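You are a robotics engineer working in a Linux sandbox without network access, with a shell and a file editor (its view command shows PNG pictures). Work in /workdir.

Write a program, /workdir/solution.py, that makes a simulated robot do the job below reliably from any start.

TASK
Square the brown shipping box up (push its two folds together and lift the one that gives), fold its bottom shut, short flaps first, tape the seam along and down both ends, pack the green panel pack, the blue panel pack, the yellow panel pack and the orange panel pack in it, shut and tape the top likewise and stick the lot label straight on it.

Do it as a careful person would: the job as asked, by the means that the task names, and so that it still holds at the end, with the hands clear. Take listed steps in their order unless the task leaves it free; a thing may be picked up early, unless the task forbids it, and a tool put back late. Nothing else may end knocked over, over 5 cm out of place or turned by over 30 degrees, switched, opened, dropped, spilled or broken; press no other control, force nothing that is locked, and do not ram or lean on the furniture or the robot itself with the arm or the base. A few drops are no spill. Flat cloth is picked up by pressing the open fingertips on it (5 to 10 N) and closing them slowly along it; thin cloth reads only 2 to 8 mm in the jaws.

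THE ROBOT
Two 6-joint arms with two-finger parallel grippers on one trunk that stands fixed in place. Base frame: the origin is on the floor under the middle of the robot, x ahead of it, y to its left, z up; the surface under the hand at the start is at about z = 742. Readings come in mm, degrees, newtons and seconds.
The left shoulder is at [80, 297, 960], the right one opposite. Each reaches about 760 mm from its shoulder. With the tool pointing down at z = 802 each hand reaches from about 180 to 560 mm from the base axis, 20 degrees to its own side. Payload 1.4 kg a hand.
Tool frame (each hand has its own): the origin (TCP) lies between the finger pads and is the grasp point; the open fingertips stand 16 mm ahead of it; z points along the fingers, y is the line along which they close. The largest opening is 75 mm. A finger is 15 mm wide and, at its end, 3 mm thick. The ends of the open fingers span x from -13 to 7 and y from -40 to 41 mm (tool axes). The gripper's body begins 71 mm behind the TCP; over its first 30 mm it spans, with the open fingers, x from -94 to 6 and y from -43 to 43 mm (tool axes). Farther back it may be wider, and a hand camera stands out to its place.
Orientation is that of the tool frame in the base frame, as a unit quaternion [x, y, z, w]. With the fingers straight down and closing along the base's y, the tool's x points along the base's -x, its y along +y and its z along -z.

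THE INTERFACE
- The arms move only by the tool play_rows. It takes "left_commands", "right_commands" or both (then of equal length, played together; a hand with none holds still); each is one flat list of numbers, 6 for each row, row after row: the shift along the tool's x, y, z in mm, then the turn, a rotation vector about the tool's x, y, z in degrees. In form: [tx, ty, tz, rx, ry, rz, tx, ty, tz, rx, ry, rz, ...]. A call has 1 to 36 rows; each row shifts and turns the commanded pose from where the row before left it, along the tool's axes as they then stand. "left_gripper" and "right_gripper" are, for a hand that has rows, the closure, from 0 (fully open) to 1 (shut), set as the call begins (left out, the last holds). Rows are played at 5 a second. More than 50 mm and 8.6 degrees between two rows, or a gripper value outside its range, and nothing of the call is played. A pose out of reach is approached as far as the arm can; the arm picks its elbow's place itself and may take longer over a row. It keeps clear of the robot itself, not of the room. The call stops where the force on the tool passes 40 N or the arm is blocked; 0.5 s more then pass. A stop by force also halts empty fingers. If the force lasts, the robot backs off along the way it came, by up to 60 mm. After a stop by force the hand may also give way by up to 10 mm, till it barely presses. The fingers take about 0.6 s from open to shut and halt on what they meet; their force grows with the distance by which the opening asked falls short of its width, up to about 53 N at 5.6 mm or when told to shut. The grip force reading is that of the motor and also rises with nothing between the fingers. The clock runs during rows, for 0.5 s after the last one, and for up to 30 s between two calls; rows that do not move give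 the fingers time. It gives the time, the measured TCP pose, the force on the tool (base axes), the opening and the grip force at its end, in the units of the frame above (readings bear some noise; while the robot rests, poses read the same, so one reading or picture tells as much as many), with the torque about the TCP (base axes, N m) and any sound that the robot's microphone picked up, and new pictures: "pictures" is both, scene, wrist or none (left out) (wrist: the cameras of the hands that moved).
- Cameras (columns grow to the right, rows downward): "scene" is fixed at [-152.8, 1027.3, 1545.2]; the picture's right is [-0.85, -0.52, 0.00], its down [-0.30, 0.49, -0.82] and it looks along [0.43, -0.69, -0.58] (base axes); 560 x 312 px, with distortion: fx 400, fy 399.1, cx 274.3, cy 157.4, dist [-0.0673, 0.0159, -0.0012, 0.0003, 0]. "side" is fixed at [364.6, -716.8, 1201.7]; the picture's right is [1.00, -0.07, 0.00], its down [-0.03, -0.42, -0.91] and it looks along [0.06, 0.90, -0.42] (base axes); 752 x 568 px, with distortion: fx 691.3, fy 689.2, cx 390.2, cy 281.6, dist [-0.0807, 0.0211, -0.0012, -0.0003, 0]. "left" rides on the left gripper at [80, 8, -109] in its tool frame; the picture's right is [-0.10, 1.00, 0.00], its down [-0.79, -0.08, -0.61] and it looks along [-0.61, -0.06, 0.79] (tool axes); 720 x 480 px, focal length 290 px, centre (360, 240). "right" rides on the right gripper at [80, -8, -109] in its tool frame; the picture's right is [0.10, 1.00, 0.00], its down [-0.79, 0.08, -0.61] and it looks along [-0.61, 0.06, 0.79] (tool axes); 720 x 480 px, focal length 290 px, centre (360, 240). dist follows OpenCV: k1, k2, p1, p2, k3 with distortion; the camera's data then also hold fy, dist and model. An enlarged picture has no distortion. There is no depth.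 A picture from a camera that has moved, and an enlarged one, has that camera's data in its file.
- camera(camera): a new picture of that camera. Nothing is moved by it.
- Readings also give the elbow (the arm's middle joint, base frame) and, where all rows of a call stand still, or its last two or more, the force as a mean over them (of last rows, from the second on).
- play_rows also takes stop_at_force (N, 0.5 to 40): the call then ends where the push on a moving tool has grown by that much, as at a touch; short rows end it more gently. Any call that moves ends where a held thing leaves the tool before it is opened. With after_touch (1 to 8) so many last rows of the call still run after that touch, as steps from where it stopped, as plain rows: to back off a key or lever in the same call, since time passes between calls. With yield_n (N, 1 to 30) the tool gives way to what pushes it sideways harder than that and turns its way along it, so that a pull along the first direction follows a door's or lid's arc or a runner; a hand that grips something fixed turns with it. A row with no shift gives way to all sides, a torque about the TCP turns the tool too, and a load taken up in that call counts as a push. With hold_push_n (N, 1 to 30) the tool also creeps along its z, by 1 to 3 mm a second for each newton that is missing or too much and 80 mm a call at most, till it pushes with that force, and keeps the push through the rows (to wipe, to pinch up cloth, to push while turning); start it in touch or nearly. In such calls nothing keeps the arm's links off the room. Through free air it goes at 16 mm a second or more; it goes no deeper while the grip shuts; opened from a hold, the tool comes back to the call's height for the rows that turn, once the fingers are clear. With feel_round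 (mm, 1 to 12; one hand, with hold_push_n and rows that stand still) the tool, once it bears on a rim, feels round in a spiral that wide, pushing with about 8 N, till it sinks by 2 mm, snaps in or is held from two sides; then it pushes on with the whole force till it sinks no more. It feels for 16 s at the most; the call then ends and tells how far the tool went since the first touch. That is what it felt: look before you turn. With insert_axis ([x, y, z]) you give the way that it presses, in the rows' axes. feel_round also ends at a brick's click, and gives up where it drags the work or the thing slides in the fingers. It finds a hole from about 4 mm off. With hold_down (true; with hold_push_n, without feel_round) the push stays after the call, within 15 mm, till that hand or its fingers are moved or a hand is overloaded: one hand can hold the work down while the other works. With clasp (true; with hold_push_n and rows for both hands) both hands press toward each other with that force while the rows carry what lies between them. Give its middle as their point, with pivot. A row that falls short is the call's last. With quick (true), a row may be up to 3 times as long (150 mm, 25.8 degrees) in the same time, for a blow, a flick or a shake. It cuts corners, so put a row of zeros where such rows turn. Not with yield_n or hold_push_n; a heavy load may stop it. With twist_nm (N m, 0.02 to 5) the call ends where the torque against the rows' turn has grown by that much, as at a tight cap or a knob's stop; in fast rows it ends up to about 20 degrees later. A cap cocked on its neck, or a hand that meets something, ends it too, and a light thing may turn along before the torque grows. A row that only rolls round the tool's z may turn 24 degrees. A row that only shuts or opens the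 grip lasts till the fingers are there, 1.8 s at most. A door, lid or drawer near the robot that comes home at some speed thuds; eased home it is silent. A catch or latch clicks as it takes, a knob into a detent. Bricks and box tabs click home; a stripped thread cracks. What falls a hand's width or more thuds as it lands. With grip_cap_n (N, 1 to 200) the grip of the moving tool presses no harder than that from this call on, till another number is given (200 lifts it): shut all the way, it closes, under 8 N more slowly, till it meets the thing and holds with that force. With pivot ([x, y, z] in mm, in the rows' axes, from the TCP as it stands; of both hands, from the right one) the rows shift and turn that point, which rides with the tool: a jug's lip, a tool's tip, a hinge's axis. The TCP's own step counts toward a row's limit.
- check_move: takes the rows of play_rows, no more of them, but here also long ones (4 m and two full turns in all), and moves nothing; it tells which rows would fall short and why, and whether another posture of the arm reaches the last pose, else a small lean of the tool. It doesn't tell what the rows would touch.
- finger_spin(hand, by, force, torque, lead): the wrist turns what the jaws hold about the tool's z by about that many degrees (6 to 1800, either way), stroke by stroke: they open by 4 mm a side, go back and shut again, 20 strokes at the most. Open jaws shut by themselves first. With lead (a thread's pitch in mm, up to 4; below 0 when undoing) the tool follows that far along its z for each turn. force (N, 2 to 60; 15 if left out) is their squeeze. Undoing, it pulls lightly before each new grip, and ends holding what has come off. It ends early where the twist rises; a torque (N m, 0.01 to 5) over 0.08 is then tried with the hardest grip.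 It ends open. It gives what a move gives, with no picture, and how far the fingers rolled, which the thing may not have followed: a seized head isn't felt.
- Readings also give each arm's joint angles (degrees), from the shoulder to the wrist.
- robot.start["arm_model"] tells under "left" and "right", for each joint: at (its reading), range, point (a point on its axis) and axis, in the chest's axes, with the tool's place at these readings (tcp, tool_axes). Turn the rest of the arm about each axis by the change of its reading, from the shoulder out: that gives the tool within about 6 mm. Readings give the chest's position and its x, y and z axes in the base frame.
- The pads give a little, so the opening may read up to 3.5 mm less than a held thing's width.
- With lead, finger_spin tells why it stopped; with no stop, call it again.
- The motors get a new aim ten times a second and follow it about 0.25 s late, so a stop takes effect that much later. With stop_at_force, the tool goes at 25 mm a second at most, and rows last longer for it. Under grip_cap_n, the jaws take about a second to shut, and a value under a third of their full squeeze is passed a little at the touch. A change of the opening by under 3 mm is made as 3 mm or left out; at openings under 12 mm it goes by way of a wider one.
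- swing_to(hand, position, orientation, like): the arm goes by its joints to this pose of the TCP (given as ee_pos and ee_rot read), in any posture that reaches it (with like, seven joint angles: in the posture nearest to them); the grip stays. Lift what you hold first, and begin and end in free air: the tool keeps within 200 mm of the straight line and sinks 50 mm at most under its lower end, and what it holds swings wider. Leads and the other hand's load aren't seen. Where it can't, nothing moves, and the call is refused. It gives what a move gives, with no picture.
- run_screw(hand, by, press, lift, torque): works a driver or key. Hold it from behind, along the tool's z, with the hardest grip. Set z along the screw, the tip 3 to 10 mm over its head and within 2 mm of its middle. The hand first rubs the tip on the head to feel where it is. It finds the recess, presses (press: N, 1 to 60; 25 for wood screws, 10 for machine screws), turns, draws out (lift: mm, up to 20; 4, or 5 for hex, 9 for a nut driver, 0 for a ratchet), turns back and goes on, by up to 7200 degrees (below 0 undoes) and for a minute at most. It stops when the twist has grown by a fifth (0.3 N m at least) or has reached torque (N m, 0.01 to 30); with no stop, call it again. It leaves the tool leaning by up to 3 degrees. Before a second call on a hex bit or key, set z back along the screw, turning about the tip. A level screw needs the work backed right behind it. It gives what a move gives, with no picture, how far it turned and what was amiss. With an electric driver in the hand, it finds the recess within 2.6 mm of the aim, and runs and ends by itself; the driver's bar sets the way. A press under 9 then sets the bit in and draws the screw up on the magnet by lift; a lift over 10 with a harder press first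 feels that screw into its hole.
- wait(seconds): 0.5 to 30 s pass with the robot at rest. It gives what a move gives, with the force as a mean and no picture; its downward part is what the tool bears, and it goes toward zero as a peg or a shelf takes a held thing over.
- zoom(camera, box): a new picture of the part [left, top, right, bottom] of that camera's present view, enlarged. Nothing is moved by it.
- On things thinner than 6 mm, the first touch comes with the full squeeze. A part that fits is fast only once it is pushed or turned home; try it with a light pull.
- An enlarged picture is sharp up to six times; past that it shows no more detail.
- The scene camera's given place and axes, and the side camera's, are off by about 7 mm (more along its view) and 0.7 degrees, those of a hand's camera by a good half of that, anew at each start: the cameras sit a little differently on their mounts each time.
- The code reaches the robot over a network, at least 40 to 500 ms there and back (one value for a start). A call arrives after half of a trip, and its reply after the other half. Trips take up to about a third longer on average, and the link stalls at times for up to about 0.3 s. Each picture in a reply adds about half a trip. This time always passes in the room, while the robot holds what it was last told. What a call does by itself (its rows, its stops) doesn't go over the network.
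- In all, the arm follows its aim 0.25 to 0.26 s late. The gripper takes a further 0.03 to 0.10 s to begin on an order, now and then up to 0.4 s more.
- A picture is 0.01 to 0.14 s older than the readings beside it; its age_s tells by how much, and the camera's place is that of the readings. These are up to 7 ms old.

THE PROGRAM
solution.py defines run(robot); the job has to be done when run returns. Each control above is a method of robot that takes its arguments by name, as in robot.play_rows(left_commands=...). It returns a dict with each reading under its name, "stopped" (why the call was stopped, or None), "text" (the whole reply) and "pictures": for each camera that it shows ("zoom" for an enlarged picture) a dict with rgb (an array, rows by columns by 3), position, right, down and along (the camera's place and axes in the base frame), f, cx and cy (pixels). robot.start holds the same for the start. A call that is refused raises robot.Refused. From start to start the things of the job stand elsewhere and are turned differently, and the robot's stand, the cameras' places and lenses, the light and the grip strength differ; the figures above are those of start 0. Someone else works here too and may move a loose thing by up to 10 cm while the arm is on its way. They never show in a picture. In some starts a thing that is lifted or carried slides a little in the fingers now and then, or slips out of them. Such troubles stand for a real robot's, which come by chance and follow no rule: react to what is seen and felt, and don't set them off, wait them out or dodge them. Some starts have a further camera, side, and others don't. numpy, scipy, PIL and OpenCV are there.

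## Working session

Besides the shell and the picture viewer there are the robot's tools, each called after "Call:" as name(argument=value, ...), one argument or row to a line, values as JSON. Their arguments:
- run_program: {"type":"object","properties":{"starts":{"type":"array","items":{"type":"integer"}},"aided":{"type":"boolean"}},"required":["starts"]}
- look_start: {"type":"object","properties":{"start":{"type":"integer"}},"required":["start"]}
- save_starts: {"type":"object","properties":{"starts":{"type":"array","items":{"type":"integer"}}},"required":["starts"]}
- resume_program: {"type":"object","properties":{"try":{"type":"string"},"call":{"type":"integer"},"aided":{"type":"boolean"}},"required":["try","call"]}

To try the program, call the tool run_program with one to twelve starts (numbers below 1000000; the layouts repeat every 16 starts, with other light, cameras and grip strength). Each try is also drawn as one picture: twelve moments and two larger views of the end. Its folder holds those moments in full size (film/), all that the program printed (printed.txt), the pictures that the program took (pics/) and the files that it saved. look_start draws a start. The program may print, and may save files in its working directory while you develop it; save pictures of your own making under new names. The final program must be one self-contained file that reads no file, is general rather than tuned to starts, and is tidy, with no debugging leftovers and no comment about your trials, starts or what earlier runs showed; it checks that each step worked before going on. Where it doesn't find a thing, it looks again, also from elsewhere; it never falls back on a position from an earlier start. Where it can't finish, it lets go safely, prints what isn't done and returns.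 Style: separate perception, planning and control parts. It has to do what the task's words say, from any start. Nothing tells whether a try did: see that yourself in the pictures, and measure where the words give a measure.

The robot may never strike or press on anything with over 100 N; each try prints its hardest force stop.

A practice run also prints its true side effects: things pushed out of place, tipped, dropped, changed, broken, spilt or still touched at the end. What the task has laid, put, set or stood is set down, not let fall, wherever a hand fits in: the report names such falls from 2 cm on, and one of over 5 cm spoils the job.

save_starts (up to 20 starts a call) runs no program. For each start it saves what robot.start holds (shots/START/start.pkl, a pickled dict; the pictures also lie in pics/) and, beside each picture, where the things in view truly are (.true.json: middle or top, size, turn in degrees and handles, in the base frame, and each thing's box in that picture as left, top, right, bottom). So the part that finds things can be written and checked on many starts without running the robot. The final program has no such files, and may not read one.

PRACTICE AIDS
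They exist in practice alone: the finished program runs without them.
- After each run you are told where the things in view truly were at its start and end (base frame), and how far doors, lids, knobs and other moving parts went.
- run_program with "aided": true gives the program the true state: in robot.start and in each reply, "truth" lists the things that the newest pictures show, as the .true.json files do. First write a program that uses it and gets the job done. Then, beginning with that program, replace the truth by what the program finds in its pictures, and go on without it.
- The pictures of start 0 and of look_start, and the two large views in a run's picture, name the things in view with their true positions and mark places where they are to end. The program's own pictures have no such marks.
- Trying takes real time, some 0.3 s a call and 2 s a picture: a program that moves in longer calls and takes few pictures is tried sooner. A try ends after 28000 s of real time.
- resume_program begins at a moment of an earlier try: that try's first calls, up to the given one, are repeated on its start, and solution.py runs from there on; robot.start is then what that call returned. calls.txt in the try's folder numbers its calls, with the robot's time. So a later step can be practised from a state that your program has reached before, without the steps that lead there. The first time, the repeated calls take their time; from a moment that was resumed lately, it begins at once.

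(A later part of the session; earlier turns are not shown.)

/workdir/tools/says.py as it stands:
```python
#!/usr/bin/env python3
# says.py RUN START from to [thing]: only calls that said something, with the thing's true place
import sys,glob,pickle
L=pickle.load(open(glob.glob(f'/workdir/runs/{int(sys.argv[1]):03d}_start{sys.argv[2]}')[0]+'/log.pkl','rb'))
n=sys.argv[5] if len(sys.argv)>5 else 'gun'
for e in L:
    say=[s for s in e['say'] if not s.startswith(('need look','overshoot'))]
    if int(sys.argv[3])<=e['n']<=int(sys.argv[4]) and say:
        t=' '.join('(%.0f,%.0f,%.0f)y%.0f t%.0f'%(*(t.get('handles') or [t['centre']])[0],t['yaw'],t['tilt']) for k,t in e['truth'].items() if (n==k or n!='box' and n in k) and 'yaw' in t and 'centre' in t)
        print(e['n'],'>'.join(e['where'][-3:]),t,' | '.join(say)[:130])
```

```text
truly, at the end (base frame, mm): brown shipping box middle [467.0, 34.0, 794.0], turned -48.0 degrees; green panel pack middle [429.0, 6.0, 767.0], turned 132.0 degrees; brown shipping box inside top [409.0, -17.0, 750.0], turned -48.0 degrees; blue panel pack middle [385.0, -37.0, 767.0], turned -48.0 degrees; yellow panel pack middle [428.0, 13.0, 808.0], turned -48.0 degrees; orange panel pack middle [378.0, -28.0, 808.0], turned -48.0 degrees; lot label middle [440.0, 5.0, 847.0], turned -138.0 degrees; red tape gun middle [429.0, -376.0, 769.0], turned -10.0 degrees; brown shipping box left wall middle [337.0, 65.0, 794.0], turned to 87.4 degrees (shut 90.0, open 0.0); brown shipping box back wall middle [356.0, -72.0, 794.0], turned to 92.6 degrees (shut 90.0, open 0.0); brown shipping box left top flap middle [364.0, 37.0, 841.0], turned to 89.9 degrees (shut 90.0, open 0.0); brown shipping box back top flap middle [385.0, -47.0, 845.0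], turned to 90.2 degrees (shut 90.0, open 0.0); label feeder middle [545.0, 411.0, 777.0], turned -90.0 degrees; brown shipping box front top flap middle [438.0, 9.0, 845.0], turned to 90.1 degrees (shut 90.0, open 0.0); brown shipping box left bottom flap middle [364.0, 37.0, 747.0], turned to 89.7 degrees (shut 90.0, open 0.0); brown shipping box back bottom flap middle [385.0, -47.0, 744.0], turned to 90.0 degrees (shut 90.0, open 0.0)
truly, parts that move: brown shipping box back bottom flap turns from 90 (shut) to 0 (open) degrees: 0 at the start, 0 to 90.3 on the way, 90 at the end; brown shipping box right bottom flap turns from 90 (shut) to 0 (open) degrees: -0 at the start, -0 to 169.7 on the way, 89.7 at the end; brown shipping box left bottom flap turns from 90 (shut) to 0 (open) degrees: 0 at the start, 0 to 169.8 on the way, 89.7 at the end; brown shipping box back wall turns from 90 (shut) to 0 (open) degrees: 178 at the start, 45 to 178 on the way, 92.6 at the end; brown shipping box right wall turns from 90 (shut) to 0 (open) degrees: 2 at the start, 2 to 135 on the way, 87.4 at the end; brown shipping box front bottom flap turns from 90 (shut) to 0 (open) degrees: 0 at the start, 0 to 90.4 on the way, 90 at the end; brown shipping box left wall turns from 90 (shut) to 0 (open) degrees: 2 at the start, 2 to 135 on the way, 87.4 at the end; brown shipping box back top flap turns from 90 (shut) to 0 (open) degrees: 0 at the start, -0.8 to 90.4 on the way, 90.2 at the end
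[622] reached step 16 t 1135.7

start 210: the program ran to its end; ended at 1371 s after 701 calls; force stops 0; side effects: none; picture: runs/119_start210/film.png
truly, at the start (base frame, mm): brown shipping box middle [399.0, 56.0, 744.0], turned -103.0 degrees; green panel pack middle [497.0, 432.0, 760.0], turned 100.0 degrees; brown shipping box inside top [356.0, 66.0, 820.0], turned -103.0 degrees; blue panel pack middle [545.0, 254.0, 761.0], turned -108.0 degrees; yellow panel pack middle [317.0, -274.0, 760.0], turned -14.0 degrees; orange panel pack middle [473.0, -274.0, 760.0], turned -161.0 degrees; lot label middle [390.0, 314.0, 815.0], turned -93.0 degrees; brown shipping box back bottom flap middle [279.0, -70.0, 753.0], turned to 0.0 degrees (shut 90.0, open 0.0); brown shipping box right bottom flap middle [275.0, -106.0, 746.0], turned to -0.0 degrees (shut 90.0, open 0.0); brown shipping box back wall middle [365.0, -91.0, 753.0], turned to 178.0 degrees (shut 90.0, open 0.0); brown shipping box right wall middle [357.0, -125.0, 746.0], turned to 2.0 degrees (shut 90.0, open 0.0); brown shipping box front bottom flap middle [312.0, 76.0, 744.0], turned to 0.0 degrees (shut 90.0, open 0.0); brown shipping box left bottom flap middle [324.0, 109.0, 750.0], turned to 0.0 degrees (shut 90.0, open 0.0); brown shipping box back top flap middle [452.0, -111.0, 753.0], turned to 0.0 degrees (shut 90.0, open 0.0); brown shipping box left wall middle [407.0, 90.0, 750.0], turned to 2.0 degrees (shut 90.0, open 0.0); brown shipping box right top flap middle [440.0, -144.0, 746.0], turned to -0.0 degrees (shut 90.0, open 0.0)
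truly, at the end (base frame, mm): brown shipping box middle [439.0, -4.0, 794.0], turned -49.0 degrees; green panel pack middle [401.0, -33.0, 768.0], turned -49.0 degrees; brown shipping box inside top [381.0, -55.0, 750.0], turned -49.0 degrees; blue panel pack middle [356.0, -74.0, 768.0], turned 130.0 degrees; yellow panel pack middle [400.0, -23.0, 808.0], turned 131.0 degrees; orange panel pack middle [351.0, -64.0, 808.0], turned -48.0 degrees; lot label middle [409.0, -31.0, 847.0], turned -139.0 degrees; label feeder middle [428.0, 312.0, 777.0], turned -93.0 degrees; red tape gun middle [441.0, -413.0, 769.0], turned 1.0 degrees; brown shipping box back top flap middle [356.0, -85.0, 845.0], turned to 90.2 degrees (shut 90.0, open 0.0); brown shipping box back wall middle [328.0, -110.0, 794.0], turned to 92.6 degrees (shut 90.0, open 0.0); brown shipping box right top flap middle [431.0, -114.0, 840.0], turned to 92.4 degrees (shut 90.0, open 0.0); brown shipping box right wall middle [457.0, -141.0, 794.0], turned to 87.4 degrees (shut 90.0, open 0.0); brown shipping box back bottom flap middle [356.0, -85.0, 744.0], turned to 90.0 degrees (shut 90.0, open 0.0); brown shipping box front top flap middle [410.0, -29.0, 845.0], turned to 90.0 degrees (shut 90.0, open 0.0); brown shipping box left top flap middle [336.0, -1.0, 841.0], turned to 89.9 degrees (shut 90.0, open 0.0)
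truly, parts that move: brown shipping box back bottom flap turns from 90 (shut) to 0 (open) degrees: 0 at the start, -1.5 to 90.1 on the way, 90 at the end; brown shipping box right bottom flap turns from 90 (shut) to 0 (open) degrees: -0 at the start, -0 to 169.1 on the way, 89.7 at the end; brown shipping box back wall turns from 90 (shut) to 0 (open) degrees: 178 at the start, 45 to 178 on the way, 92.6 at the end; brown shipping box right wall turns from 90 (shut) to 0 (open) degrees: 2 at the start, 2 to 135 on the way, 87.4 at the end; brown shipping box front bottom flap turns from 90 (shut) to 0 (open) degrees: 0 at the start, -1.5 to 90.4 on the way, 90 at the end; brown shipping box left bottom flap turns from 90 (shut) to 0 (open) degrees: 0 at the start, 0 to 169.7 on the way, 89.7 at the end; brown shipping box back top flap turns from 90 (shut) to 0 (open) degrees: 0 at the start, -1.3 to 90.4 on the way, 90.2 at the end; brown shipping box left wall turns from 90 (shut) to 0 (open) degrees: 2 at the start, 2 to 135 on the way, 87.4 at the end
[701] reached step 16 t 1371.3

start 211: the program ran to its end; ended at 1339 s after 644 calls; force stops 0; side effects: none; picture: runs/119_start211/film.png
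truly, at the start (base frame, mm): brown shipping box middle [343.0, -61.0, 744.0], turned -76.0 degrees; green panel pack middle [283.0, 133.0, 760.0], turned -1.0 degrees; brown shipping box inside top [299.0, -72.0, 820.0], turned -76.0 degrees; blue panel pack middle [208.0, 236.0, 760.0], turned -90.0 degrees; yellow panel pack middle [233.0, -403.0, 761.0], turned -106.0 degrees; orange panel pack middle [482.0, -419.0, 760.0], turned -102.0 degrees; lot label middle [395.0, 248.0, 815.0], turned -85.0 degrees; brown shipping box back wall middle [379.0, -207.0, 753.0], turned to 178.0 degrees (shut 90.0, open 0.0); brown shipping box back bottom flap middle [293.0, -228.0, 753.0], turned to 0.0 degrees (shut 90.0, open 0.0); brown shipping box right wall middle [388.0, -241.0, 746.0], turned to 2.0 degrees (shut 90.0, open 0.0); brown shipping box right bottom flap middle [305.0, -261.0, 746.0], turned to -0.0 degrees (shut 90.0, open 0.0); brown shipping box back top flap middle [465.0, -185.0, 753.0], turned to 0.0 degrees (shut 90.0, open 0.0); brown shipping box left wall middle [334.0, -27.0, 750.0], turned to 2.0 degrees (shut 90.0, open 0.0); brown shipping box right top flap middle [470.0, -220.0, 746.0], turned to -0.0 degrees (shut 90.0, open 0.0); brown shipping box left top flap middle [416.0, -7.0, 750.0], turned to 0.0 degrees (shut 90.0, open 0.0); brown shipping box front bottom flap middle [256.0, -83.0, 744.0], turned to 0.0 degrees (shut 90.0, open 0.0)
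truly, at the end (base frame, mm): brown shipping box middle [451.0, -2.0, 794.0], turned -50.0 degrees; green panel pack middle [412.0, -31.0, 768.0], turned -50.0 degrees; brown shipping box inside top [392.0, -51.0, 750.0], turned -50.0 degrees; blue panel pack middle [364.0, -68.0, 768.0], turned 130.0 degrees; yellow panel pack middle [411.0, -25.0, 808.0], turned -50.0 degrees; orange panel pack middle [363.0, -67.0, 808.0], turned 131.0 degrees; lot label middle [365.0, -72.0, 847.0], turned -140.0 degrees; label feeder middle [433.0, 251.0, 777.0], turned -85.0 degrees; red tape gun middle [305.0, -575.0, 769.0], turned 1.0 degrees; brown shipping box back wall middle [338.0, -106.0, 794.0], turned to 92.6 degrees (shut 90.0, open 0.0); brown shipping box back top flap middle [367.0, -81.0, 845.0], turned to 90.2 degrees (shut 90.0, open 0.0); brown shipping box right top flap middle [441.0, -111.0, 840.0], turned to 92.3 degrees (shut 90.0, open 0.0); brown shipping box right wall middle [466.0, -140.0, 794.0], turned to 87.4 degrees (shut 90.0, open 0.0); brown shipping box left wall middle [322.0, 32.0, 794.0], turned to 87.4 degrees (shut 90.0, open 0.0); brown shipping box left top flap middle [348.0, 4.0, 841.0], turned to 89.9 degrees (shut 90.0, open 0.0); brown shipping box back bottom flap middle [367.0, -81.0, 744.0], turned to 90.0 degrees (shut 90.0, open 0.0)
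truly, parts that move: brown shipping box back wall turns from 90 (shut) to 0 (open) degrees: 178 at the start, 45 to 178 on the way, 92.6 at the end; brown shipping box back bottom flap turns from 90 (shut) to 0 (open) degrees: 0 at the start, -1.4 to 90.4 on the way, 90 at the end; brown shipping box right wall turns from 90 (shut) to 0 (open) degrees: 2 at the start, 2 to 135 on the way, 87.4 at the end; brown shipping box right bottom flap turns from 90 (shut) to 0 (open) degrees: -0 at the start, -0 to 169.1 on the way, 89.7 at the end; brown shipping box back top flap turns from 90 (shut) to 0 (open) degrees: 0 at the start, -1.5 to 90.4 on the way, 90.2 at the end; brown shipping box left wall turns from 90 (shut) to 0 (open) degrees: 2 at the start, 2 to 135 on the way, 87.4 at the end; brown shipping box right top flap turns from 90 (shut) to 0 (open) degrees: -0 at the start, -0 to 168.4 on the way, 92.3 at the end; brown shipping box left top flap turns from 90 (shut) to 0 (open) degrees: 0 at the start, -3.1 to 98.4 on the way, 89.9 at the end
[420] Trying again: the grip on the yellow panel pack missed.
[632] Trying again: a move was out of reach.
[644] reached step 16 t 1339.4

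start 212: the program ran to its end; ended at 1321 s after 633 calls; force stops 0; side effects: lot gun is still touched; picture: runs/119_start212/film.png
truly, at the start (base frame, mm): brown shipping box middle [442.0, -61.0, 744.0], turned -100.0 degrees; green panel pack middle [276.0, 236.0, 760.0], turned 158.0 degrees; brown shipping box inside top [398.0, -53.0, 820.0], turned -100.0 degrees; blue panel pack middle [307.0, 132.0, 761.0], turned 107.0 degrees; yellow panel pack middle [411.0, -356.0, 761.0], turned -177.0 degrees; orange panel pack middle [556.0, -378.0, 761.0], turned -34.0 degrees; lot label middle [433.0, 298.0, 815.0], turned -97.0 degrees; brown shipping box back bottom flap middle [328.0, -193.0, 753.0], turned to 0.0 degrees (shut 90.0, open 0.0); brown shipping box back wall middle [416.0, -209.0, 753.0], turned to 178.0 degrees (shut 90.0, open 0.0); brown shipping box right bottom flap middle [326.0, -228.0, 746.0], turned to -0.0 degrees (shut 90.0, open 0.0); brown shipping box right wall middle [409.0, -244.0, 746.0], turned to 2.0 degrees (shut 90.0, open 0.0); brown shipping box front bottom flap middle [354.0, -46.0, 744.0], turned to 0.0 degrees (shut 90.0, open 0.0); brown shipping box back top flap middle [503.0, -224.0, 753.0], turned to 0.0 degrees (shut 90.0, open 0.0); brown shipping box left bottom flap middle [365.0, -12.0, 750.0], turned to 0.0 degrees (shut 90.0, open 0.0); brown shipping box right top flap middle [493.0, -258.0, 746.0], turned to -0.0 degrees (shut 90.0, open 0.0); brown shipping box left wall middle [448.0, -27.0, 750.0], turned to 2.0 degrees (shut 90.0, open 0.0)
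truly, at the end (base frame, mm): brown shipping box middle [433.0, 2.0, 794.0], turned -49.0 degrees; green panel pack middle [396.0, -24.0, 768.0], turned 132.0 degrees; brown shipping box inside top [375.0, -48.0, 750.0], turned -49.0 degrees; blue panel pack middle [355.0, -68.0, 769.0], turned 132.0 degrees; yellow panel pack middle [390.0, -18.0, 808.0], turned -48.0 degrees; orange panel pack middle [342.0, -56.0, 809.0], turned 132.0 degrees; lot label middle [433.0, 298.0, 815.0], turned -97.0 degrees; red tape gun middle [477.0, -580.0, 799.0], turned -121.0 degrees; brown shipping box left top flap middle [330.0, 6.0, 841.0], turned to 90.0 degrees (shut 90.0, open 0.0); brown shipping box left wall middle [304.0, 34.0, 794.0], turned to 87.4 degrees (shut 90.0, open 0.0); brown shipping box front top flap middle [404.0, -23.0, 845.0], turned to 90.0 degrees (shut 90.0, open 0.0); brown shipping box back top flap middle [350.0, -78.0, 845.0], turned to 90.3 degrees (shut 90.0, open 0.0); brown shipping box left bottom flap middle [330.0, 6.0, 747.0], turned to 89.7 degrees (shut 90.0, open 0.0); brown shipping box back wall middle [322.0, -103.0, 794.0], turned to 92.6 degrees (shut 90.0, open 0.0); brown shipping box right top flap middle [425.0, -107.0, 839.0], turned to 93.2 degrees (shut 90.0, open 0.0); brown shipping box front bottom flap middle [404.0, -23.0, 744.0], turned to 90.0 degrees (shut 90.0, open 0.0)
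truly, parts that move: brown shipping box back bottom flap turns from 90 (shut) to 0 (open) degrees: 0 at the start, 0 to 90.2 on the way, 90 at the end; brown shipping box back wall turns from 90 (shut) to 0 (open) degrees: 178 at the start, 45 to 178 on the way, 92.6 at the end; brown shipping box right bottom flap turns from 90 (shut) to 0 (open) degrees: -0 at the start, -0 to 170 on the way, 89.7 at the end; brown shipping box right wall turns from 90 (shut) to 0 (open) degrees: 2 at the start, 2 to 135 on the way, 87.4 at the end; brown shipping box front bottom flap turns from 90 (shut) to 0 (open) degrees: 0 at the start, 0 to 90.4 on the way, 90 at the end; brown shipping box back top flap turns from 90 (shut) to 0 (open) degrees: 0 at the start, -1.6 to 90.4 on the way, 90.3 at the end; brown shipping box left bottom flap turns from 90 (shut) to 0 (open) degrees: 0 at the start, 0 to 170.2 on the way, 89.7 at the end; brown shipping box right top flap turns from 90 (shut) to 0 (open) degrees: -0 at the start, -0.8 to 169.6 on the way, 93.2 at the end
[544] Trying again: a move was stopped in row 34 (right hand): the held thing left the tool.
[619] Trying again: the tape gun has slid in the fingers.
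[621] Trying again: something holds the right arm back.
[624] Trying again: something holds the right arm back.
[627] Trying again: something holds the right arm back.
[630] Trying again: something holds the right arm back.
[633] EXC step 12 Setback('something holds the right arm back')
[633] ['persist:2019', 'recover:2040', 'set_down:2184', 'go:2049', 'travel:1986']

start 213: the program ran to its end; ended at 1194 s after 611 calls; force stops 0; side effects: none; picture: runs/119_start213/film.png
truly, at the start (base frame, mm): brown shipping box middle [485.0, 28.0, 744.0], turned -90.0 degrees; green panel pack middle [349.0, 305.0, 760.0], turned 62.0 degrees; brown shipping box inside top [441.0, 28.0, 820.0], turned -90.0 degrees; blue panel pack middle [552.0, 241.0, 760.0], turned -32.0 degrees; yellow panel pack middle [434.0, -283.0, 761.0], turned 116.0 degrees; orange panel pack middle [535.0, -287.0, 760.0], turned 172.0 degrees; lot label middle [458.0, 355.0, 815.0], turned -66.0 degrees; brown shipping box left bottom flap middle [400.0, 63.0, 750.0], turned to 0.0 degrees (shut 90.0, open 0.0); brown shipping box back bottom flap middle [397.0, -122.0, 753.0], turned to 0.0 degrees (shut 90.0, open 0.0); brown shipping box front bottom flap middle [397.0, 28.0, 744.0], turned to 0.0 degrees (shut 90.0, open 0.0); brown shipping box left wall middle [485.0, 63.0, 750.0], turned to 2.0 degrees (shut 90.0, open 0.0); brown shipping box right bottom flap middle [401.0, -157.0, 746.0], turned to -0.0 degrees (shut 90.0, open 0.0); label feeder middle [493.0, 371.0, 777.0], turned -66.0 degrees; brown shipping box back wall middle [486.0, -122.0, 753.0], turned to 178.0 degrees (shut 90.0, open 0.0); brown shipping box left top flap middle [570.0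, 64.0, 750.0], turned to 0.0 degrees (shut 90.0, open 0.0); brown shipping box right wall middle [486.0, -157.0, 746.0], turned to 2.0 degrees (shut 90.0, open 0.0)
truly, at the end (base frame, mm): brown shipping box middle [465.0, 35.0, 794.0], turned -49.0 degrees; green panel pack middle [427.0, 7.0, 767.0], turned 132.0 degrees; brown shipping box inside top [407.0, -15.0, 750.0], turned -49.0 degrees; blue panel pack middle [381.0, -35.0, 768.0], turned -50.0 degrees; yellow panel pack middle [424.0, 12.0, 808.0], turned -47.0 degrees; orange panel pack middle [374.0, -28.0, 808.0], turned -48.0 degrees; lot label middle [432.0, 5.0, 847.0], turned -138.0 degrees; label feeder middle [493.0, 371.0, 777.0], turned -66.0 degrees; brown shipping box back wall middle [353.0, -70.0, 794.0], turned to 92.6 degrees (shut 90.0, open 0.0); brown shipping box left wall middle [335.0, 67.0, 794.0], turned to 87.4 degrees (shut 90.0, open 0.0); brown shipping box back top flap middle [382.0, -45.0, 845.0], turned to 90.2 degrees (shut 90.0, open 0.0); brown shipping box left top flap middle [362.0, 39.0, 841.0], turned to 89.9 degrees (shut 90.0, open 0.0); brown shipping box right top flap middle [456.0, -74.0, 839.0], turned to 92.6 degrees (shut 90.0, open 0.0); brown shipping box right wall middle [482.0, -102.0, 794.0], turned to 87.4 degrees (shut 90.0, open 0.0); red tape gun middle [546.0, -429.0, 769.0], turned 11.0 degrees; brown shipping box front top flap middle [436.0, 10.0, 845.0], turned to 90.2 degrees (shut 90.0, open 0.0)
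truly, parts that move: brown shipping box left bottom flap turns from 90 (shut) to 0 (open) degrees: 0 at the start, 0 to 170.5 on the way, 89.7 at the end; brown shipping box back bottom flap turns from 90 (shut) to 0 (open) degrees: 0 at the start, 0 to 90.3 on the way, 90 at the end; brown shipping box front bottom flap turns from 90 (shut) to 0 (open) degrees: 0 at the start, 0 to 90.4 on the way, 90 at the end; brown shipping box left wall turns from 90 (shut) to 0 (open) degrees: 2 at the start, 2 to 135 on the way, 87.4 at the end; brown shipping box right bottom flap turns from 90 (shut) to 0 (open) degrees: -0 at the start, -0 to 170 on the way, 89.7 at the end; brown shipping box back wall turns from 90 (shut) to 0 (open) degrees: 178 at the start, 45 to 178 on the way, 92.6 at the end; brown shipping box left top flap turns from 90 (shut) to 0 (open) degrees: 0 at the start, -0.2 to 98.4 on the way, 89.9 at the end; brown shipping box right wall turns from 90 (shut) to 0 (open) degrees: 2 at the start, 2 to 135 on the way, 87.4 at the end
[611] reached step 16 t 1193.7

start 214: the program ran to its end; ended at 1204 s after 620 calls; force stops 0; side effects: none; picture: runs/119_start214/film.png
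truly, at the start (base frame, mm): brown shipping box middle [344.0, -63.0, 744.0], turned -85.0 degrees; green panel pack middle [477.0, 362.0, 760.0], turned -120.0 degrees; brown shipping box inside top [300.0, -67.0, 820.0], turned -85.0 degrees; blue panel pack middle [372.0, 193.0, 760.0], turned -23.0 degrees; yellow panel pack middle [390.0, -347.0, 760.0], turned 9.0 degrees; orange panel pack middle [517.0, -330.0, 761.0], turned -128.0 degrees; lot label middle [567.0, 248.0, 815.0], turned -66.0 degrees; brown shipping box front bottom flap middle [256.0, -71.0, 744.0], turned to 0.0 degrees (shut 90.0, open 0.0); brown shipping box left bottom flap middle [256.0, -35.0, 750.0], turned to 0.0 degrees (shut 90.0, open 0.0); brown shipping box back bottom flap middle [268.0, -220.0, 753.0], turned to 0.0 degrees (shut 90.0, open 0.0); brown shipping box left wall middle [341.0, -28.0, 750.0], turned to 2.0 degrees (shut 90.0, open 0.0); brown shipping box back wall middle [357.0, -212.0, 753.0], turned to 178.0 degrees (shut 90.0, open 0.0); brown shipping box left top flap middle [426.0, -21.0, 750.0], turned to 0.0 degrees (shut 90.0, open 0.0); brown shipping box front top flap middle [433.0, -55.0, 744.0], turned to 0.0 degrees (shut 90.0, open 0.0); brown shipping box back top flap middle [445.0, -205.0, 753.0], turned to 0.0 degrees (shut 90.0, open 0.0)
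truly, at the end (base frame, mm): brown shipping box middle [466.0, 34.0, 794.0], turned -47.0 degrees; green panel pack middle [433.0, 7.0, 767.0], turned 134.0 degrees; brown shipping box inside top [410.0, -18.0, 750.0], turned -47.0 degrees; blue panel pack middle [390.0, -36.0, 768.0], turned -48.0 degrees; yellow panel pack middle [423.0, 13.0, 808.0], turned 132.0 degrees; orange panel pack middle [375.0, -27.0, 808.0], turned -48.0 degrees; lot label middle [440.0, -1.0, 847.0], turned -138.0 degrees; red tape gun middle [450.0, -472.0, 769.0], turned -8.0 degrees; brown shipping box back wall middle [358.0, -75.0, 794.0], turned to 92.6 degrees (shut 90.0, open 0.0); brown shipping box back top flap middle [386.0, -49.0, 845.0], turned to 90.2 degrees (shut 90.0, open 0.0); brown shipping box left wall middle [336.0, 61.0, 794.0], turned to 87.4 degrees (shut 90.0, open 0.0); brown shipping box left top flap middle [363.0, 34.0, 841.0], turned to 89.9 degrees (shut 90.0, open 0.0); brown shipping box right wall middle [488.0, -103.0, 794.0], turned to 87.4 degrees (shut 90.0, open 0.0); brown shipping box back bottom flap middle [386.0, -49.0, 744.0], turned to 90.0 degrees (shut 90.0, open 0.0); brown shipping box front top flap middle [438.0, 8.0, 845.0], turned to 90.1 degrees (shut 90.0, open 0.0); brown shipping box left bottom flap middle [363.0, 34.0, 747.0], turned to 89.7 degrees (shut 90.0, open 0.0)
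truly, parts that move: brown shipping box front bottom flap turns from 90 (shut) to 0 (open) degrees: 0 at the start, 0 to 90.4 on the way, 90 at the end; brown shipping box left bottom flap turns from 90 (shut) to 0 (open) degrees: 0 at the start, 0 to 170.3 on the way, 89.7 at the end; brown shipping box back bottom flap turns from 90 (shut) to 0 (open) degrees: 0 at the start, 0 to 90.2 on the way, 90 at the end; brown shipping box left wall turns from 90 (shut) to 0 (open) degrees: 2 at the start, 2 to 135 on the way, 87.4 at the end; brown shipping box back wall turns from 90 (shut) to 0 (open) degrees: 178 at the start, 45 to 178 on the way, 92.6 at the end; brown shipping box left top flap turns from 90 (shut) to 0 (open) degrees: 0 at the start, -1.3 to 98.4 on the way, 89.9 at the end; brown shipping box front top flap turns from 90 (shut) to 0 (open) degrees: 0 at the start, 0 to 90.1 on the way, 90.1 at the end; brown shipping box back top flap turns from 90 (shut) to 0 (open) degrees: 0 at the start, -1 to 90.3 on the way, 90.2 at the end
[79] Trying again: something has been moved.
[110] Trying again: something has been moved.
[620] reached step 16 t 1203.5

start 215: the program ran to its end; ended at 1518 s after 864 calls; force stops 0; side effects: none; picture: runs/119_start215/film.png
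truly, at the start (base frame, mm): brown shipping box middle [363.0, -91.0, 744.0], turned -82.0 degrees; green panel pack middle [317.0, 171.0, 760.0], turned 103.0 degrees; brown shipping box inside top [319.0, -96.0, 820.0], turned -82.0 degrees; blue panel pack middle [550.0, 85.0, 760.0], turned -9.0 degrees; yellow panel pack middle [388.0, -400.0, 761.0], turned 53.0 degrees; orange panel pack middle [596.0, -414.0, 761.0], turned -40.0 degrees; lot label middle [493.0, 214.0, 815.0], turned -74.0 degrees; brown shipping box back bottom flap middle [294.0, -251.0, 753.0], turned to 0.0 degrees (shut 90.0, open 0.0); brown shipping box front bottom flap middle [275.0, -102.0, 744.0], turned to 0.0 degrees (shut 90.0, open 0.0); brown shipping box left bottom flap middle [274.0, -67.0, 750.0], turned to 0.0 degrees (shut 90.0, open 0.0); brown shipping box back wall middle [383.0, -239.0, 753.0], turned to 178.0 degrees (shut 90.0, open 0.0); brown shipping box right bottom flap middle [303.0, -285.0, 746.0], turned to -0.0 degrees (shut 90.0, open 0.0); brown shipping box left wall middle [358.0, -56.0, 750.0], turned to 2.0 degrees (shut 90.0, open 0.0); brown shipping box right wall middle [387.0, -274.0, 746.0], turned to 2.0 degrees (shut 90.0, open 0.0); brown shipping box back top flap middle [471.0, -228.0, 753.0], turned to 0.0 degrees (shut 90.0, open 0.0); brown shipping box front top flap middle [451.0, -79.0, 744.0], turned to 0.0 degrees (shut 90.0, open 0.0)
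truly, at the end (base frame, mm): brown shipping box middle [451.0, 78.0, 794.0], turned -47.0 degrees; green panel pack middle [419.0, 50.0, 769.0], turned 133.0 degrees; brown shipping box inside top [395.0, 26.0, 750.0], turned -47.0 degrees; blue panel pack middle [372.0, 6.0, 768.0], turned -49.0 degrees; yellow panel pack middle [411.0, 56.0, 809.0], turned -47.0 degrees; orange panel pack middle [354.0, 1.0, 808.0], turned 132.0 degrees; lot label middle [431.0, 49.0, 847.0], turned -137.0 degrees; brown shipping box left wall middle [321.0, 105.0, 794.0], turned to 87.4 degrees (shut 90.0, open 0.0); brown shipping box left top flap middle [348.0, 78.0, 841.0], turned to 89.9 degrees (shut 90.0, open 0.0); brown shipping box front top flap middle [424.0, 52.0, 845.0], turned to 90.2 degrees (shut 90.0, open 0.0); label feeder middle [529.0, 224.0, 777.0], turned -74.0 degrees; red tape gun middle [431.0, -579.0, 769.0], turned -22.0 degrees; brown shipping box left bottom flap middle [348.0, 78.0, 747.0], turned to 89.7 degrees (shut 90.0, open 0.0); brown shipping box back wall middle [344.0, -32.0, 794.0], turned to 92.6 degrees (shut 90.0, open 0.0); brown shipping box back top flap middle [372.0, -6.0, 845.0], turned to 90.2 degrees (shut 90.0, open 0.0); brown shipping box right top flap middle [447.0, -32.0, 840.0], turned to 91.4 degrees (shut 90.0, open 0.0)
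truly, parts that move: brown shipping box back bottom flap turns from 90 (shut) to 0 (open) degrees: 0 at the start, -0.3 to 90.3 on the way, 90 at the end; brown shipping box front bottom flap turns from 90 (shut) to 0 (open) degrees: 0 at the start, -0.3 to 90.4 on the way, 90 at the end; brown shipping box left bottom flap turns from 90 (shut) to 0 (open) degrees: 0 at the start, 0 to 170.2 on the way, 89.7 at the end; brown shipping box back wall turns from 90 (shut) to 0 (open) degrees: 178 at the start, 45 to 178 on the way, 92.6 at the end; brown shipping box right bottom flap turns from 90 (shut) to 0 (open) degrees: -0 at the start, -0 to 169.5 on the way, 89.7 at the end; brown shipping box left wall turns from 90 (shut) to 0 (open) degrees: 2 at the start, 2 to 135 on the way, 87.4 at the end; brown shipping box right wall turns from 90 (shut) to 0 (open) degrees: 2 at the start, 2 to 135 on the way, 87.4 at the end; brown shipping box back top flap turns from 90 (shut) to 0 (open) degrees: 0 at the start, -0.7 to 90.4 on the way, 90.2 at the end
[447] Trying again: a move was stopped in row 4 (right hand): the held thing left the tool.
[641] Trying again: a move was stopped in row 19 (right hand): the held thing left the tool.
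[707] Trying again: a move was stopped in row 8 (right hand): the held thing left the tool.
[864] reached step 16 t 1518.3
```

```bash
cd /workdir; python3 tools/says.py 119 212 540 640 gun | cut -c1-200; python3 tools/tr.py 119 212 608 626 -t gun | cut -c1-220; python3 tools/says.py 119 211 620 644 label | cut -c1-200
```

```text
544 set_down>go>travel (569,-525,772)y-123 t88 PRINT Trying again: a move was stopped in row 34 (right hand): the held thing left the tool.
570 locate>find>look_around (570,-526,772)y-122 t90 see tape gun [ 572.4 -528.9  761.5] -104.0 [] share 0.81 doubt 1.38
574 tape>tape_holds>watch_box (570,-526,772)y-122 t90 see box [376.  -51.2 844. ] -49.4 [-3.2 89.8 90.  88.2 90. ] share 0.99 doubt 0.39
577 tape>tape_holds (570,-526,772)y-122 t90 STEP 12 put the tape gun back | need grip the tape gun -3.0
580 turn_gun>lift_gun>take (570,-526,772)y-122 t90 see tape gun NOT FOUND
604 take>find>look_around (570,-526,772)y-122 t90 see tape gun [ 564.7 -519.4  770.5] -120.8 [] share 0.97 doubt 1.18 | need grip the tape gun -3.0
607 turn_gun>lift_gun>take (570,-526,772)y-122 t90 see tape gun [ 569.8 -522.7  772.8] -121.4 [] share 0.93 doubt 1.34
616 lift_gun>take>check_load (575,-531,774)y-128 t87 load False [15.  0.  0.]
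619 lift_gun>check_gun>check_load (567,-524,821)y-127 t87 load False [15.  0.  0.] | PRINT Trying again: the tape gun has slid in the fingers.
621 set_down>go>travel (527,-501,780)y-121 t103 PRINT Trying again: something holds the right arm back.
624 set_down>go>travel (528,-502,783)y-121 t102 PRINT Trying again: something holds the right arm back.
627 set_down>go>travel (527,-502,776)y-121 t103 PRINT Trying again: something holds the right arm back.
630 set_down>go>travel (531,-504,778)y-122 t102 PRINT Trying again: something holds the right arm back.
633 set_down>go>travel (528,-502,780)y-121 t103  | PRINT EXC step 12 Setback('something holds the right arm back') | PRINT ['persist:2019', 'recover:2040', 'set_down:2184', 'go:2
608 1285s turn_gun>lift_gun>take R   gun(570,-526,772)y-122 t90
614 1294s lift_gun>take>grip R   gun(575,-531,774)y-128 t87
616 1295s lift_gun>take>check_load    
       load False [15.  0.  0.]
617 1299s turn_gun>lift_gun>take R   gun(567,-524,821)y-127 t87
619 1300s lift_gun>check_gun>check_load    
       load False [15.  0.  0.] | PRINT Trying again: the tape gun has slid in the fingers.
620 1302s recover LR   gun(563,-521,851)y-127 t88
621 1305s set_down>go>travel R   gun(527,-501,780)y-121 t103
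       PRINT Trying again: something holds the right arm back.
623 1308s go>travel>resync    gun(526,-501,778)y-121 t103
624 1309s set_down>go>travel R   gun(528,-502,783)y-121 t102
       PRINT Trying again: something holds the right arm back.
625 1310s recover LR   gun(527,-501,779)y-121 t103
626 1311s go>travel>resync    gun(528,-502,783)y-121 t103
627 lay_label>hand_label_over (366,-74,854)y-140 t0 (433,251,777)y-85 t0 need press the label on 20.0
632 lay_label>hand_label_over (365,-72,847)y-140 t0 (433,251,777)y-85 t0 PRINT Trying again: a move was out of reach.
633 recover (365,-72,847)y-140 t0 (433,251,777)y-85 t0 STEP 14 press it down
635 press_label>go>travel (365,-72,847)y-140 t0 (433,251,777)y-85 t0 need press the label on 20.0
642 press_label>watch_box (365,-72,847)y-140 t0 (433,251,777)y-85 t0 see box [391.5 -55.6 844.3] -50.3 [-3.4 90.  90.  90.  83.7] share 0.95 doubt 0.71 | STEP 15 take the hands clear
644 finish>go>travel (365,-72,847)y-140 t0 (433,251,777)y-85 t0 PRINT reached step 16 t 1339.4
```

View /workdir/runs/119_start212/film.png

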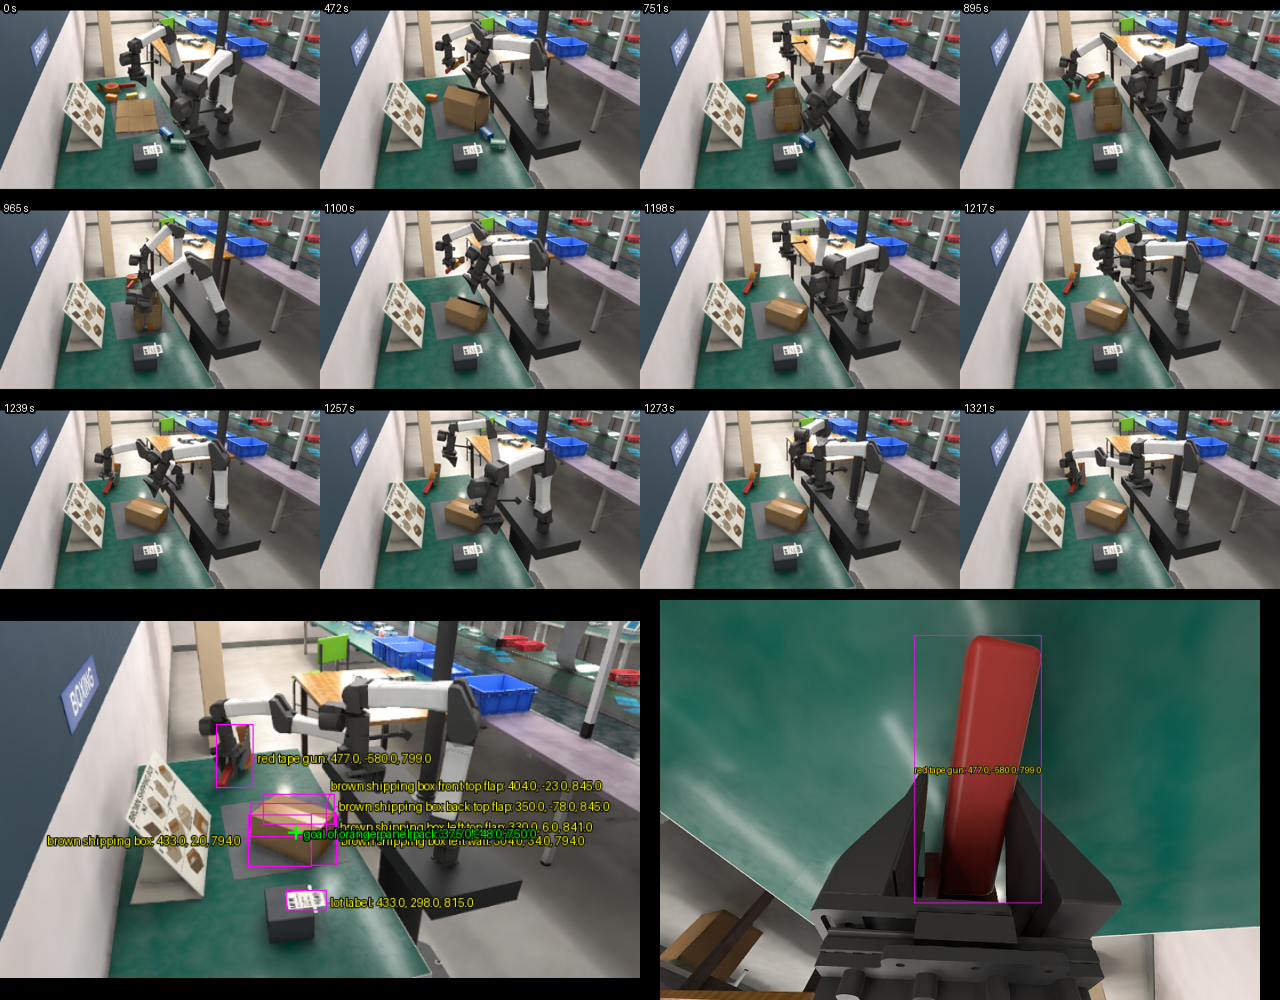

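```bash
cd /workdir && python3 tools/tr.py 119 212 617 624 -h -a | cut -c1-260; python3 tools/tr.py 119 211 627 633 -h -a | cut -c1-260; cat src/70_control.py
```

```text
617 1299s turn_gun>lift_gun>take R  r[554,-535,831] F[1,0,-4] w46.8 mid(378,-50,794)y-49 t90 w87 B90/90/90/90 T90/93/90/90
618 1300s check_gun>check_load>look R  r[554,-534,831] F[0,0,-4] w46.8 
619 1300s lift_gun>check_gun>check_load    
       load False [15.  0.  0.] | PRINT Trying again: the tape gun has slid in the fingers.
620 1302s recover LR  l[202,142,1016] F[-1,0,-1] w74.9 r[550,-531,861] F[3,-1,-4] w46.8 
621 1305s set_down>go>travel R  r[518,-514,791] F[-5,3,-5] w46.8 
       PRINT Trying again: something holds the right arm back.
622 1306s recover LR  l[203,139,1018] F[0,0,0] w74.9 r[518,-514,792] F[-4,3,-4] w46.8 
623 1308s go>travel>resync    
624 1309s set_down>go>travel R  r[519,-514,794] F[-4,3,-4] w46.8 
       PRINT Trying again: something holds the right arm back.
627 1299s lay_label>hand_label_over L  l[316,-57,874] F[-1,2,1] w0.4 mid(394,-54,794)y-50 t90 w87 B90/90/90/90 T90/92/90/90
       need press the label on 20.0
628 1301s come_to_dab>go>travel R  r[385,-98,895] F[0,1,0] w0.0 
629 1303s lay_label>hand_label_over R  r[385,-101,866] F[2,-1,8] w0.0 
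630 1305s lay_label>hand_label_over>grip L  l[317,-58,876] F[0,0,1] w8.6 
631 1306s lay_label>hand_label_over L  l[305,-50,874] F[0,-1,0] w8.5 
632 1308s lay_label>hand_label_over L  l[289,-41,874] F[1,-1,0] w8.5  left hand out of reach, approached as far as the arm can:row 3 (row 3: the arm would meet the robot's body; short by 4.0
       PRINT Trying again: a move was out of reach.
633 1310s recover LR  l[279,-33,905] F[1,-1,-1] w8.6 r[388,-115,914] F[-1,0,-1] w0.0 
       STEP 14 press it down
# ======================================================================================
# Control: moving the hands
# ======================================================================================

ROWS_PER_CALL = 36


class Rig:
    """Moves the hands by their true poses and keeps the latest readings."""

    def __init__(self, robot):
        self.robot, self.reading = robot, robot.start
        self.arms = {hand: Arm(hand) for hand in HANDS}
        self.aim = {hand: self.read_pose(hand) for hand in HANDS}
        self.last = dict.fromkeys(HANDS)
        self.loads = dict.fromkeys(HANDS)
        self.unsure = dict.fromkeys(HANDS, False)

    def read_pose(self, hand):
        return Pose(self.reading[hand + '_ee_pos'], Rotation.from_quat(self.reading[hand + '_ee_rot']).as_matrix())

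    def angles(self, hand):
        return np.array(self.reading[hand + '_joint angles'])[[0, 1, 3, 4, 5, 6]]

    def asked(self, hand):
        return self.arms[hand].inverse(self.aim[hand])[0]

    def opening(self, hand):
        return self.reading[hand + '_width']

    def torques(self, hand):
        """Outside torques on the joints, from how far the motors trail their command."""
        return np.clip((self.angles(hand) - self.asked(hand)) / JOINT_GIVE, -3, 3)

    def tool(self, hand):
        """Where the tool truly is."""
        return self.arms[hand].correction(self.angles(hand), self.torques(hand)) @ self.read_pose(hand)

    def weight(self, hand):
        return Step(None).forces(self.loads[hand])

    def target(self, hand):
        """The true pose that the present command stands for."""
        return self.last[hand].pose if self.last[hand] else self.arms[hand].pose_at(self.asked(hand), self.weight(hand))

    def angles_for(self, hand, goal):
        step = as_step(goal)
        return self.arms[hand].angles_for(step.pose, step.forces(self.loads[hand]))

    def look(self, *hands):
        """New pictures from these hands' cameras, once they have come to rest."""
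        self.play({hand: [self.aim[hand]] for hand in hands}, pictures='wrist')
        return [View(self.reading['pictures'][hand], self.arms[hand], self.angles(hand), self.opening(hand), self.torques(hand),
                     Body(self.arms[OTHER[hand]], self.opening(OTHER[hand])).spheres(self.angles(OTHER[hand]))) for hand in hands]

    def call(self, control, **arguments):
        try:
            self.reading = getattr(self.robot, control)(**arguments)
        except self.robot.Refused as refusal:
            self.last = dict.fromkeys(HANDS)
            raise Setback('a move was refused (%s)' % refusal) from refusal

    def play(self, commands, openings=None, **options):
        """Plays commanded poses, one a row."""
        count = max(map(len, commands.values()))
        commands = {hand: poses + poses[-1:] * (count - len(poses)) for hand, poses in commands.items()}
        for first in range(0, count, ROWS_PER_CALL):
            parts = {hand: [self.aim[hand]] + poses[first:first + ROWS_PER_CALL] for hand, poses in commands.items()}
            arguments = {hand + '_gripper': 1 - float(mm) / WIDEST for hand, mm in (openings or {}).items() if mm is not None}
            for hand, poses in parts.items():
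                steps = [a.inv() @ b for a, b in zip(poses, poses[1:])]
                arguments[hand + '_commands'] = [float(x) for step in steps for x in (*step.p, *to_rotvec(step.R))]
            self.call('play_rows', **arguments, **options)
            self.aim.update({hand: poses[-1] for hand, poses in parts.items()})
            stopped = self.reading['stopped']
            if stopped or 'hand out of reach' in self.reading['text']:
                for hand, poses in parts.items():
                    self.doubt_aim(hand, stopped and self.aim_after_stop(hand, poses))
                    if re.search(hand + ' hand.*left the tool', stopped or ''):
                        self.loads[hand] = None
                raise Setback('a move was ' + (stopped or 'out of reach').split(';')[0])

    def doubt_aim(self, hand, likely=None):
        """Takes the command to be this pose, or else the one that would hold the free arm where it is."""
        arm, q = self.arms[hand], self.angles(hand)
        self.aim[hand] = likely or arm.forward(q - JOINT_GIVE * arm.torques(q, self.weight(hand)))
        self.last[hand], self.unsure[hand] = None, True

    def aim_after_stop(self, hand, poses):
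        """A touch leaves the command on the rows' line, as far along as the tool got; other stops leave it at the tool."""
        if 'now the measured one' in self.reading['stopped']:
            return self.read_pose(hand)
        named = re.search(r'row (\d+)', self.reading['stopped'])
        last = min(int(named.group(1)), len(poses) - 1) if named else len(poses) - 1
        first = max(last - 3, 0) if named else 0
        line = [poses[i].blend(poses[i + 1], part) for i in range(first, last) for part in np.linspace(0, 1, 11)]
        now = self.read_pose(hand)
        return min(line[::-1] or poses[:1], key=lambda pose: np.hypot(*(pose.gap(now) * vec(1, 3))))

    def resync(self, hand):
        """In free air: makes the robot's commanded pose the known one again."""
        aim, self.unsure[hand] = self.aim[hand], False
        self.call('swing_to', hand=hand, position=aim.p.tolist(), orientation=Rotation.from_matrix(aim.R).as_quat().tolist(),
                  like=list(self.reading[hand + '_joint angles']))

    def follow(self, paths, openings=None, step=30, spin=6, rest=0, **options):
        """Leads the hands through their waypoints together, `step` mm and `spin` degrees a row at most."""
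        at = {hand: self.last[hand] or Step(self.target(hand)) for hand in paths}
        drift = {hand: self.asked(hand) - self.angles_for(hand, at[hand])[0] for hand in paths}
        commands = {hand: [] for hand in paths}
        for i in range(max(map(len, paths.values()))):
            to = {hand: as_step(path[min(i, len(path) - 1)]) for hand, path in paths.items()}
            count = 1
            for hand in paths:
                now, then = (commands[hand] or [self.aim[hand]])[-1], self.arms[hand].forward(self.angles_for(hand, to[hand])[0])
                count = max(count, int(np.ceil(np.max(now.gap(then) / vec(step, spin)))))
            for hand in paths:
                for part in np.arange(1, count + 1) / count:
                    q = self.angles_for(hand, at[hand].blend(to[hand], part))[0] + drift[hand] * (1 - part) * (i == 0)
                    commands[hand].append(self.arms[hand].command(q))
            at = to
        self.last.update(at)
        self.play({hand: poses + poses[-1:] * rest for hand, poses in commands.items()}, openings, **options)

    def move(self, hand, *waypoints, **options):
        self.follow({hand: waypoints}, **options)

    def shift(self, hand, by, **options):
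        self.move(hand, self.target(hand).moved(by), **options)

    def grip(self, hand, opening, rows=3, **options):
        self.play({hand: [self.aim[hand]] * rows}, {hand: opening}, **options)

    def overshoot(self, hand):
        """How far the pressing point of the tool lies beyond its intended place, along its push."""
        step = self.last[hand]
        return (self.tool(hand) @ step.at - step.pose @ step.at) @ unit(step.push)

    def sweep(self, routes, openings=None, pace=1.0):
        """Leads the arms by their joints through lists of joint angles."""
        commands = {}
        for hand, route in routes.items():
            if self.unsure[hand]:
                self.resync(hand)
            arm = self.arms[hand]
            commands[hand], at, self.last[hand] = [], self.asked(hand), None
            for q in route:
                probe = [arm.command(at + (q - at) * part) for part in np.linspace(0, 1, 21)]
                count = int(np.ceil(max(1, 20 * np.max([a.gap(b) / vec(42, 8) / pace for a, b in zip(probe, probe[1:])]))))
                commands[hand] += [arm.command(at + (q - at) * (k + 1) / count) for k in range(count)]
                commands[hand] += commands[hand][-1:] * (q is not route[-1])
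                at = q
        self.play(commands, openings)

    def body(self, hand, opening=None):
        return Body(self.arms[hand], self.opening(hand) if opening is None else opening, self.loads[hand] and self.loads[hand].spheres)

    def spheres(self, hand):
        return self.body(hand).spheres(self.angles(hand))

    def travel(self, hand, goal, blocks, opening=None):
        """Takes a hand through free air to a pose, clear of the blocks and of the other arm."""
        arm, pose, space = self.arms[hand], as_step(goal).pose, Space(blocks, self.spheres(OTHER[hand]))
        ends = arm.angles_for(self.target(hand))[0], arm.angles_for(pose)[0]
        before = self.opening(hand)
        after = before if opening is None else opening
        tight = abs(after - before) > 8 and min(space.clearance(self.body(hand, max(before, after)), q) for q in ends) < 12
        if tight and after < before:
            self.grip(hand, after, 2)
        route = find_route(self.body(hand, min(before, after) if tight else max(before, after)), space, *ends)
        route = [q - JOINT_GIVE * arm.torques(q, self.weight(hand)) for q in route[:-1]] + [self.angles_for(hand, pose)[0]]
        self.sweep({hand: route}, None if tight else {hand: opening}, .7 if self.loads[hand] else 1)
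        if self.tool(hand).gap(pose)[0] > 25:
            self.doubt_aim(hand)
            raise Setback('something holds the %s arm back' % hand)
        if tight and after > before:
            self.grip(hand, after, 2)

    def settle(self, hand, tolerance=1.0, goal=None):
        """Nudges a resting hand until it is truly where it was sent."""
        goal = goal or self.target(hand)
        for _ in range(2):
            tool, target = self.tool(hand), self.target(hand)
            if not tolerance < np.max(tool.gap(goal) / vec(1, .7)) < 10:
                break
            self.move(hand, Pose(target.p + goal.p - tool.p, goal.R @ tool.R.T @ target.R))
```

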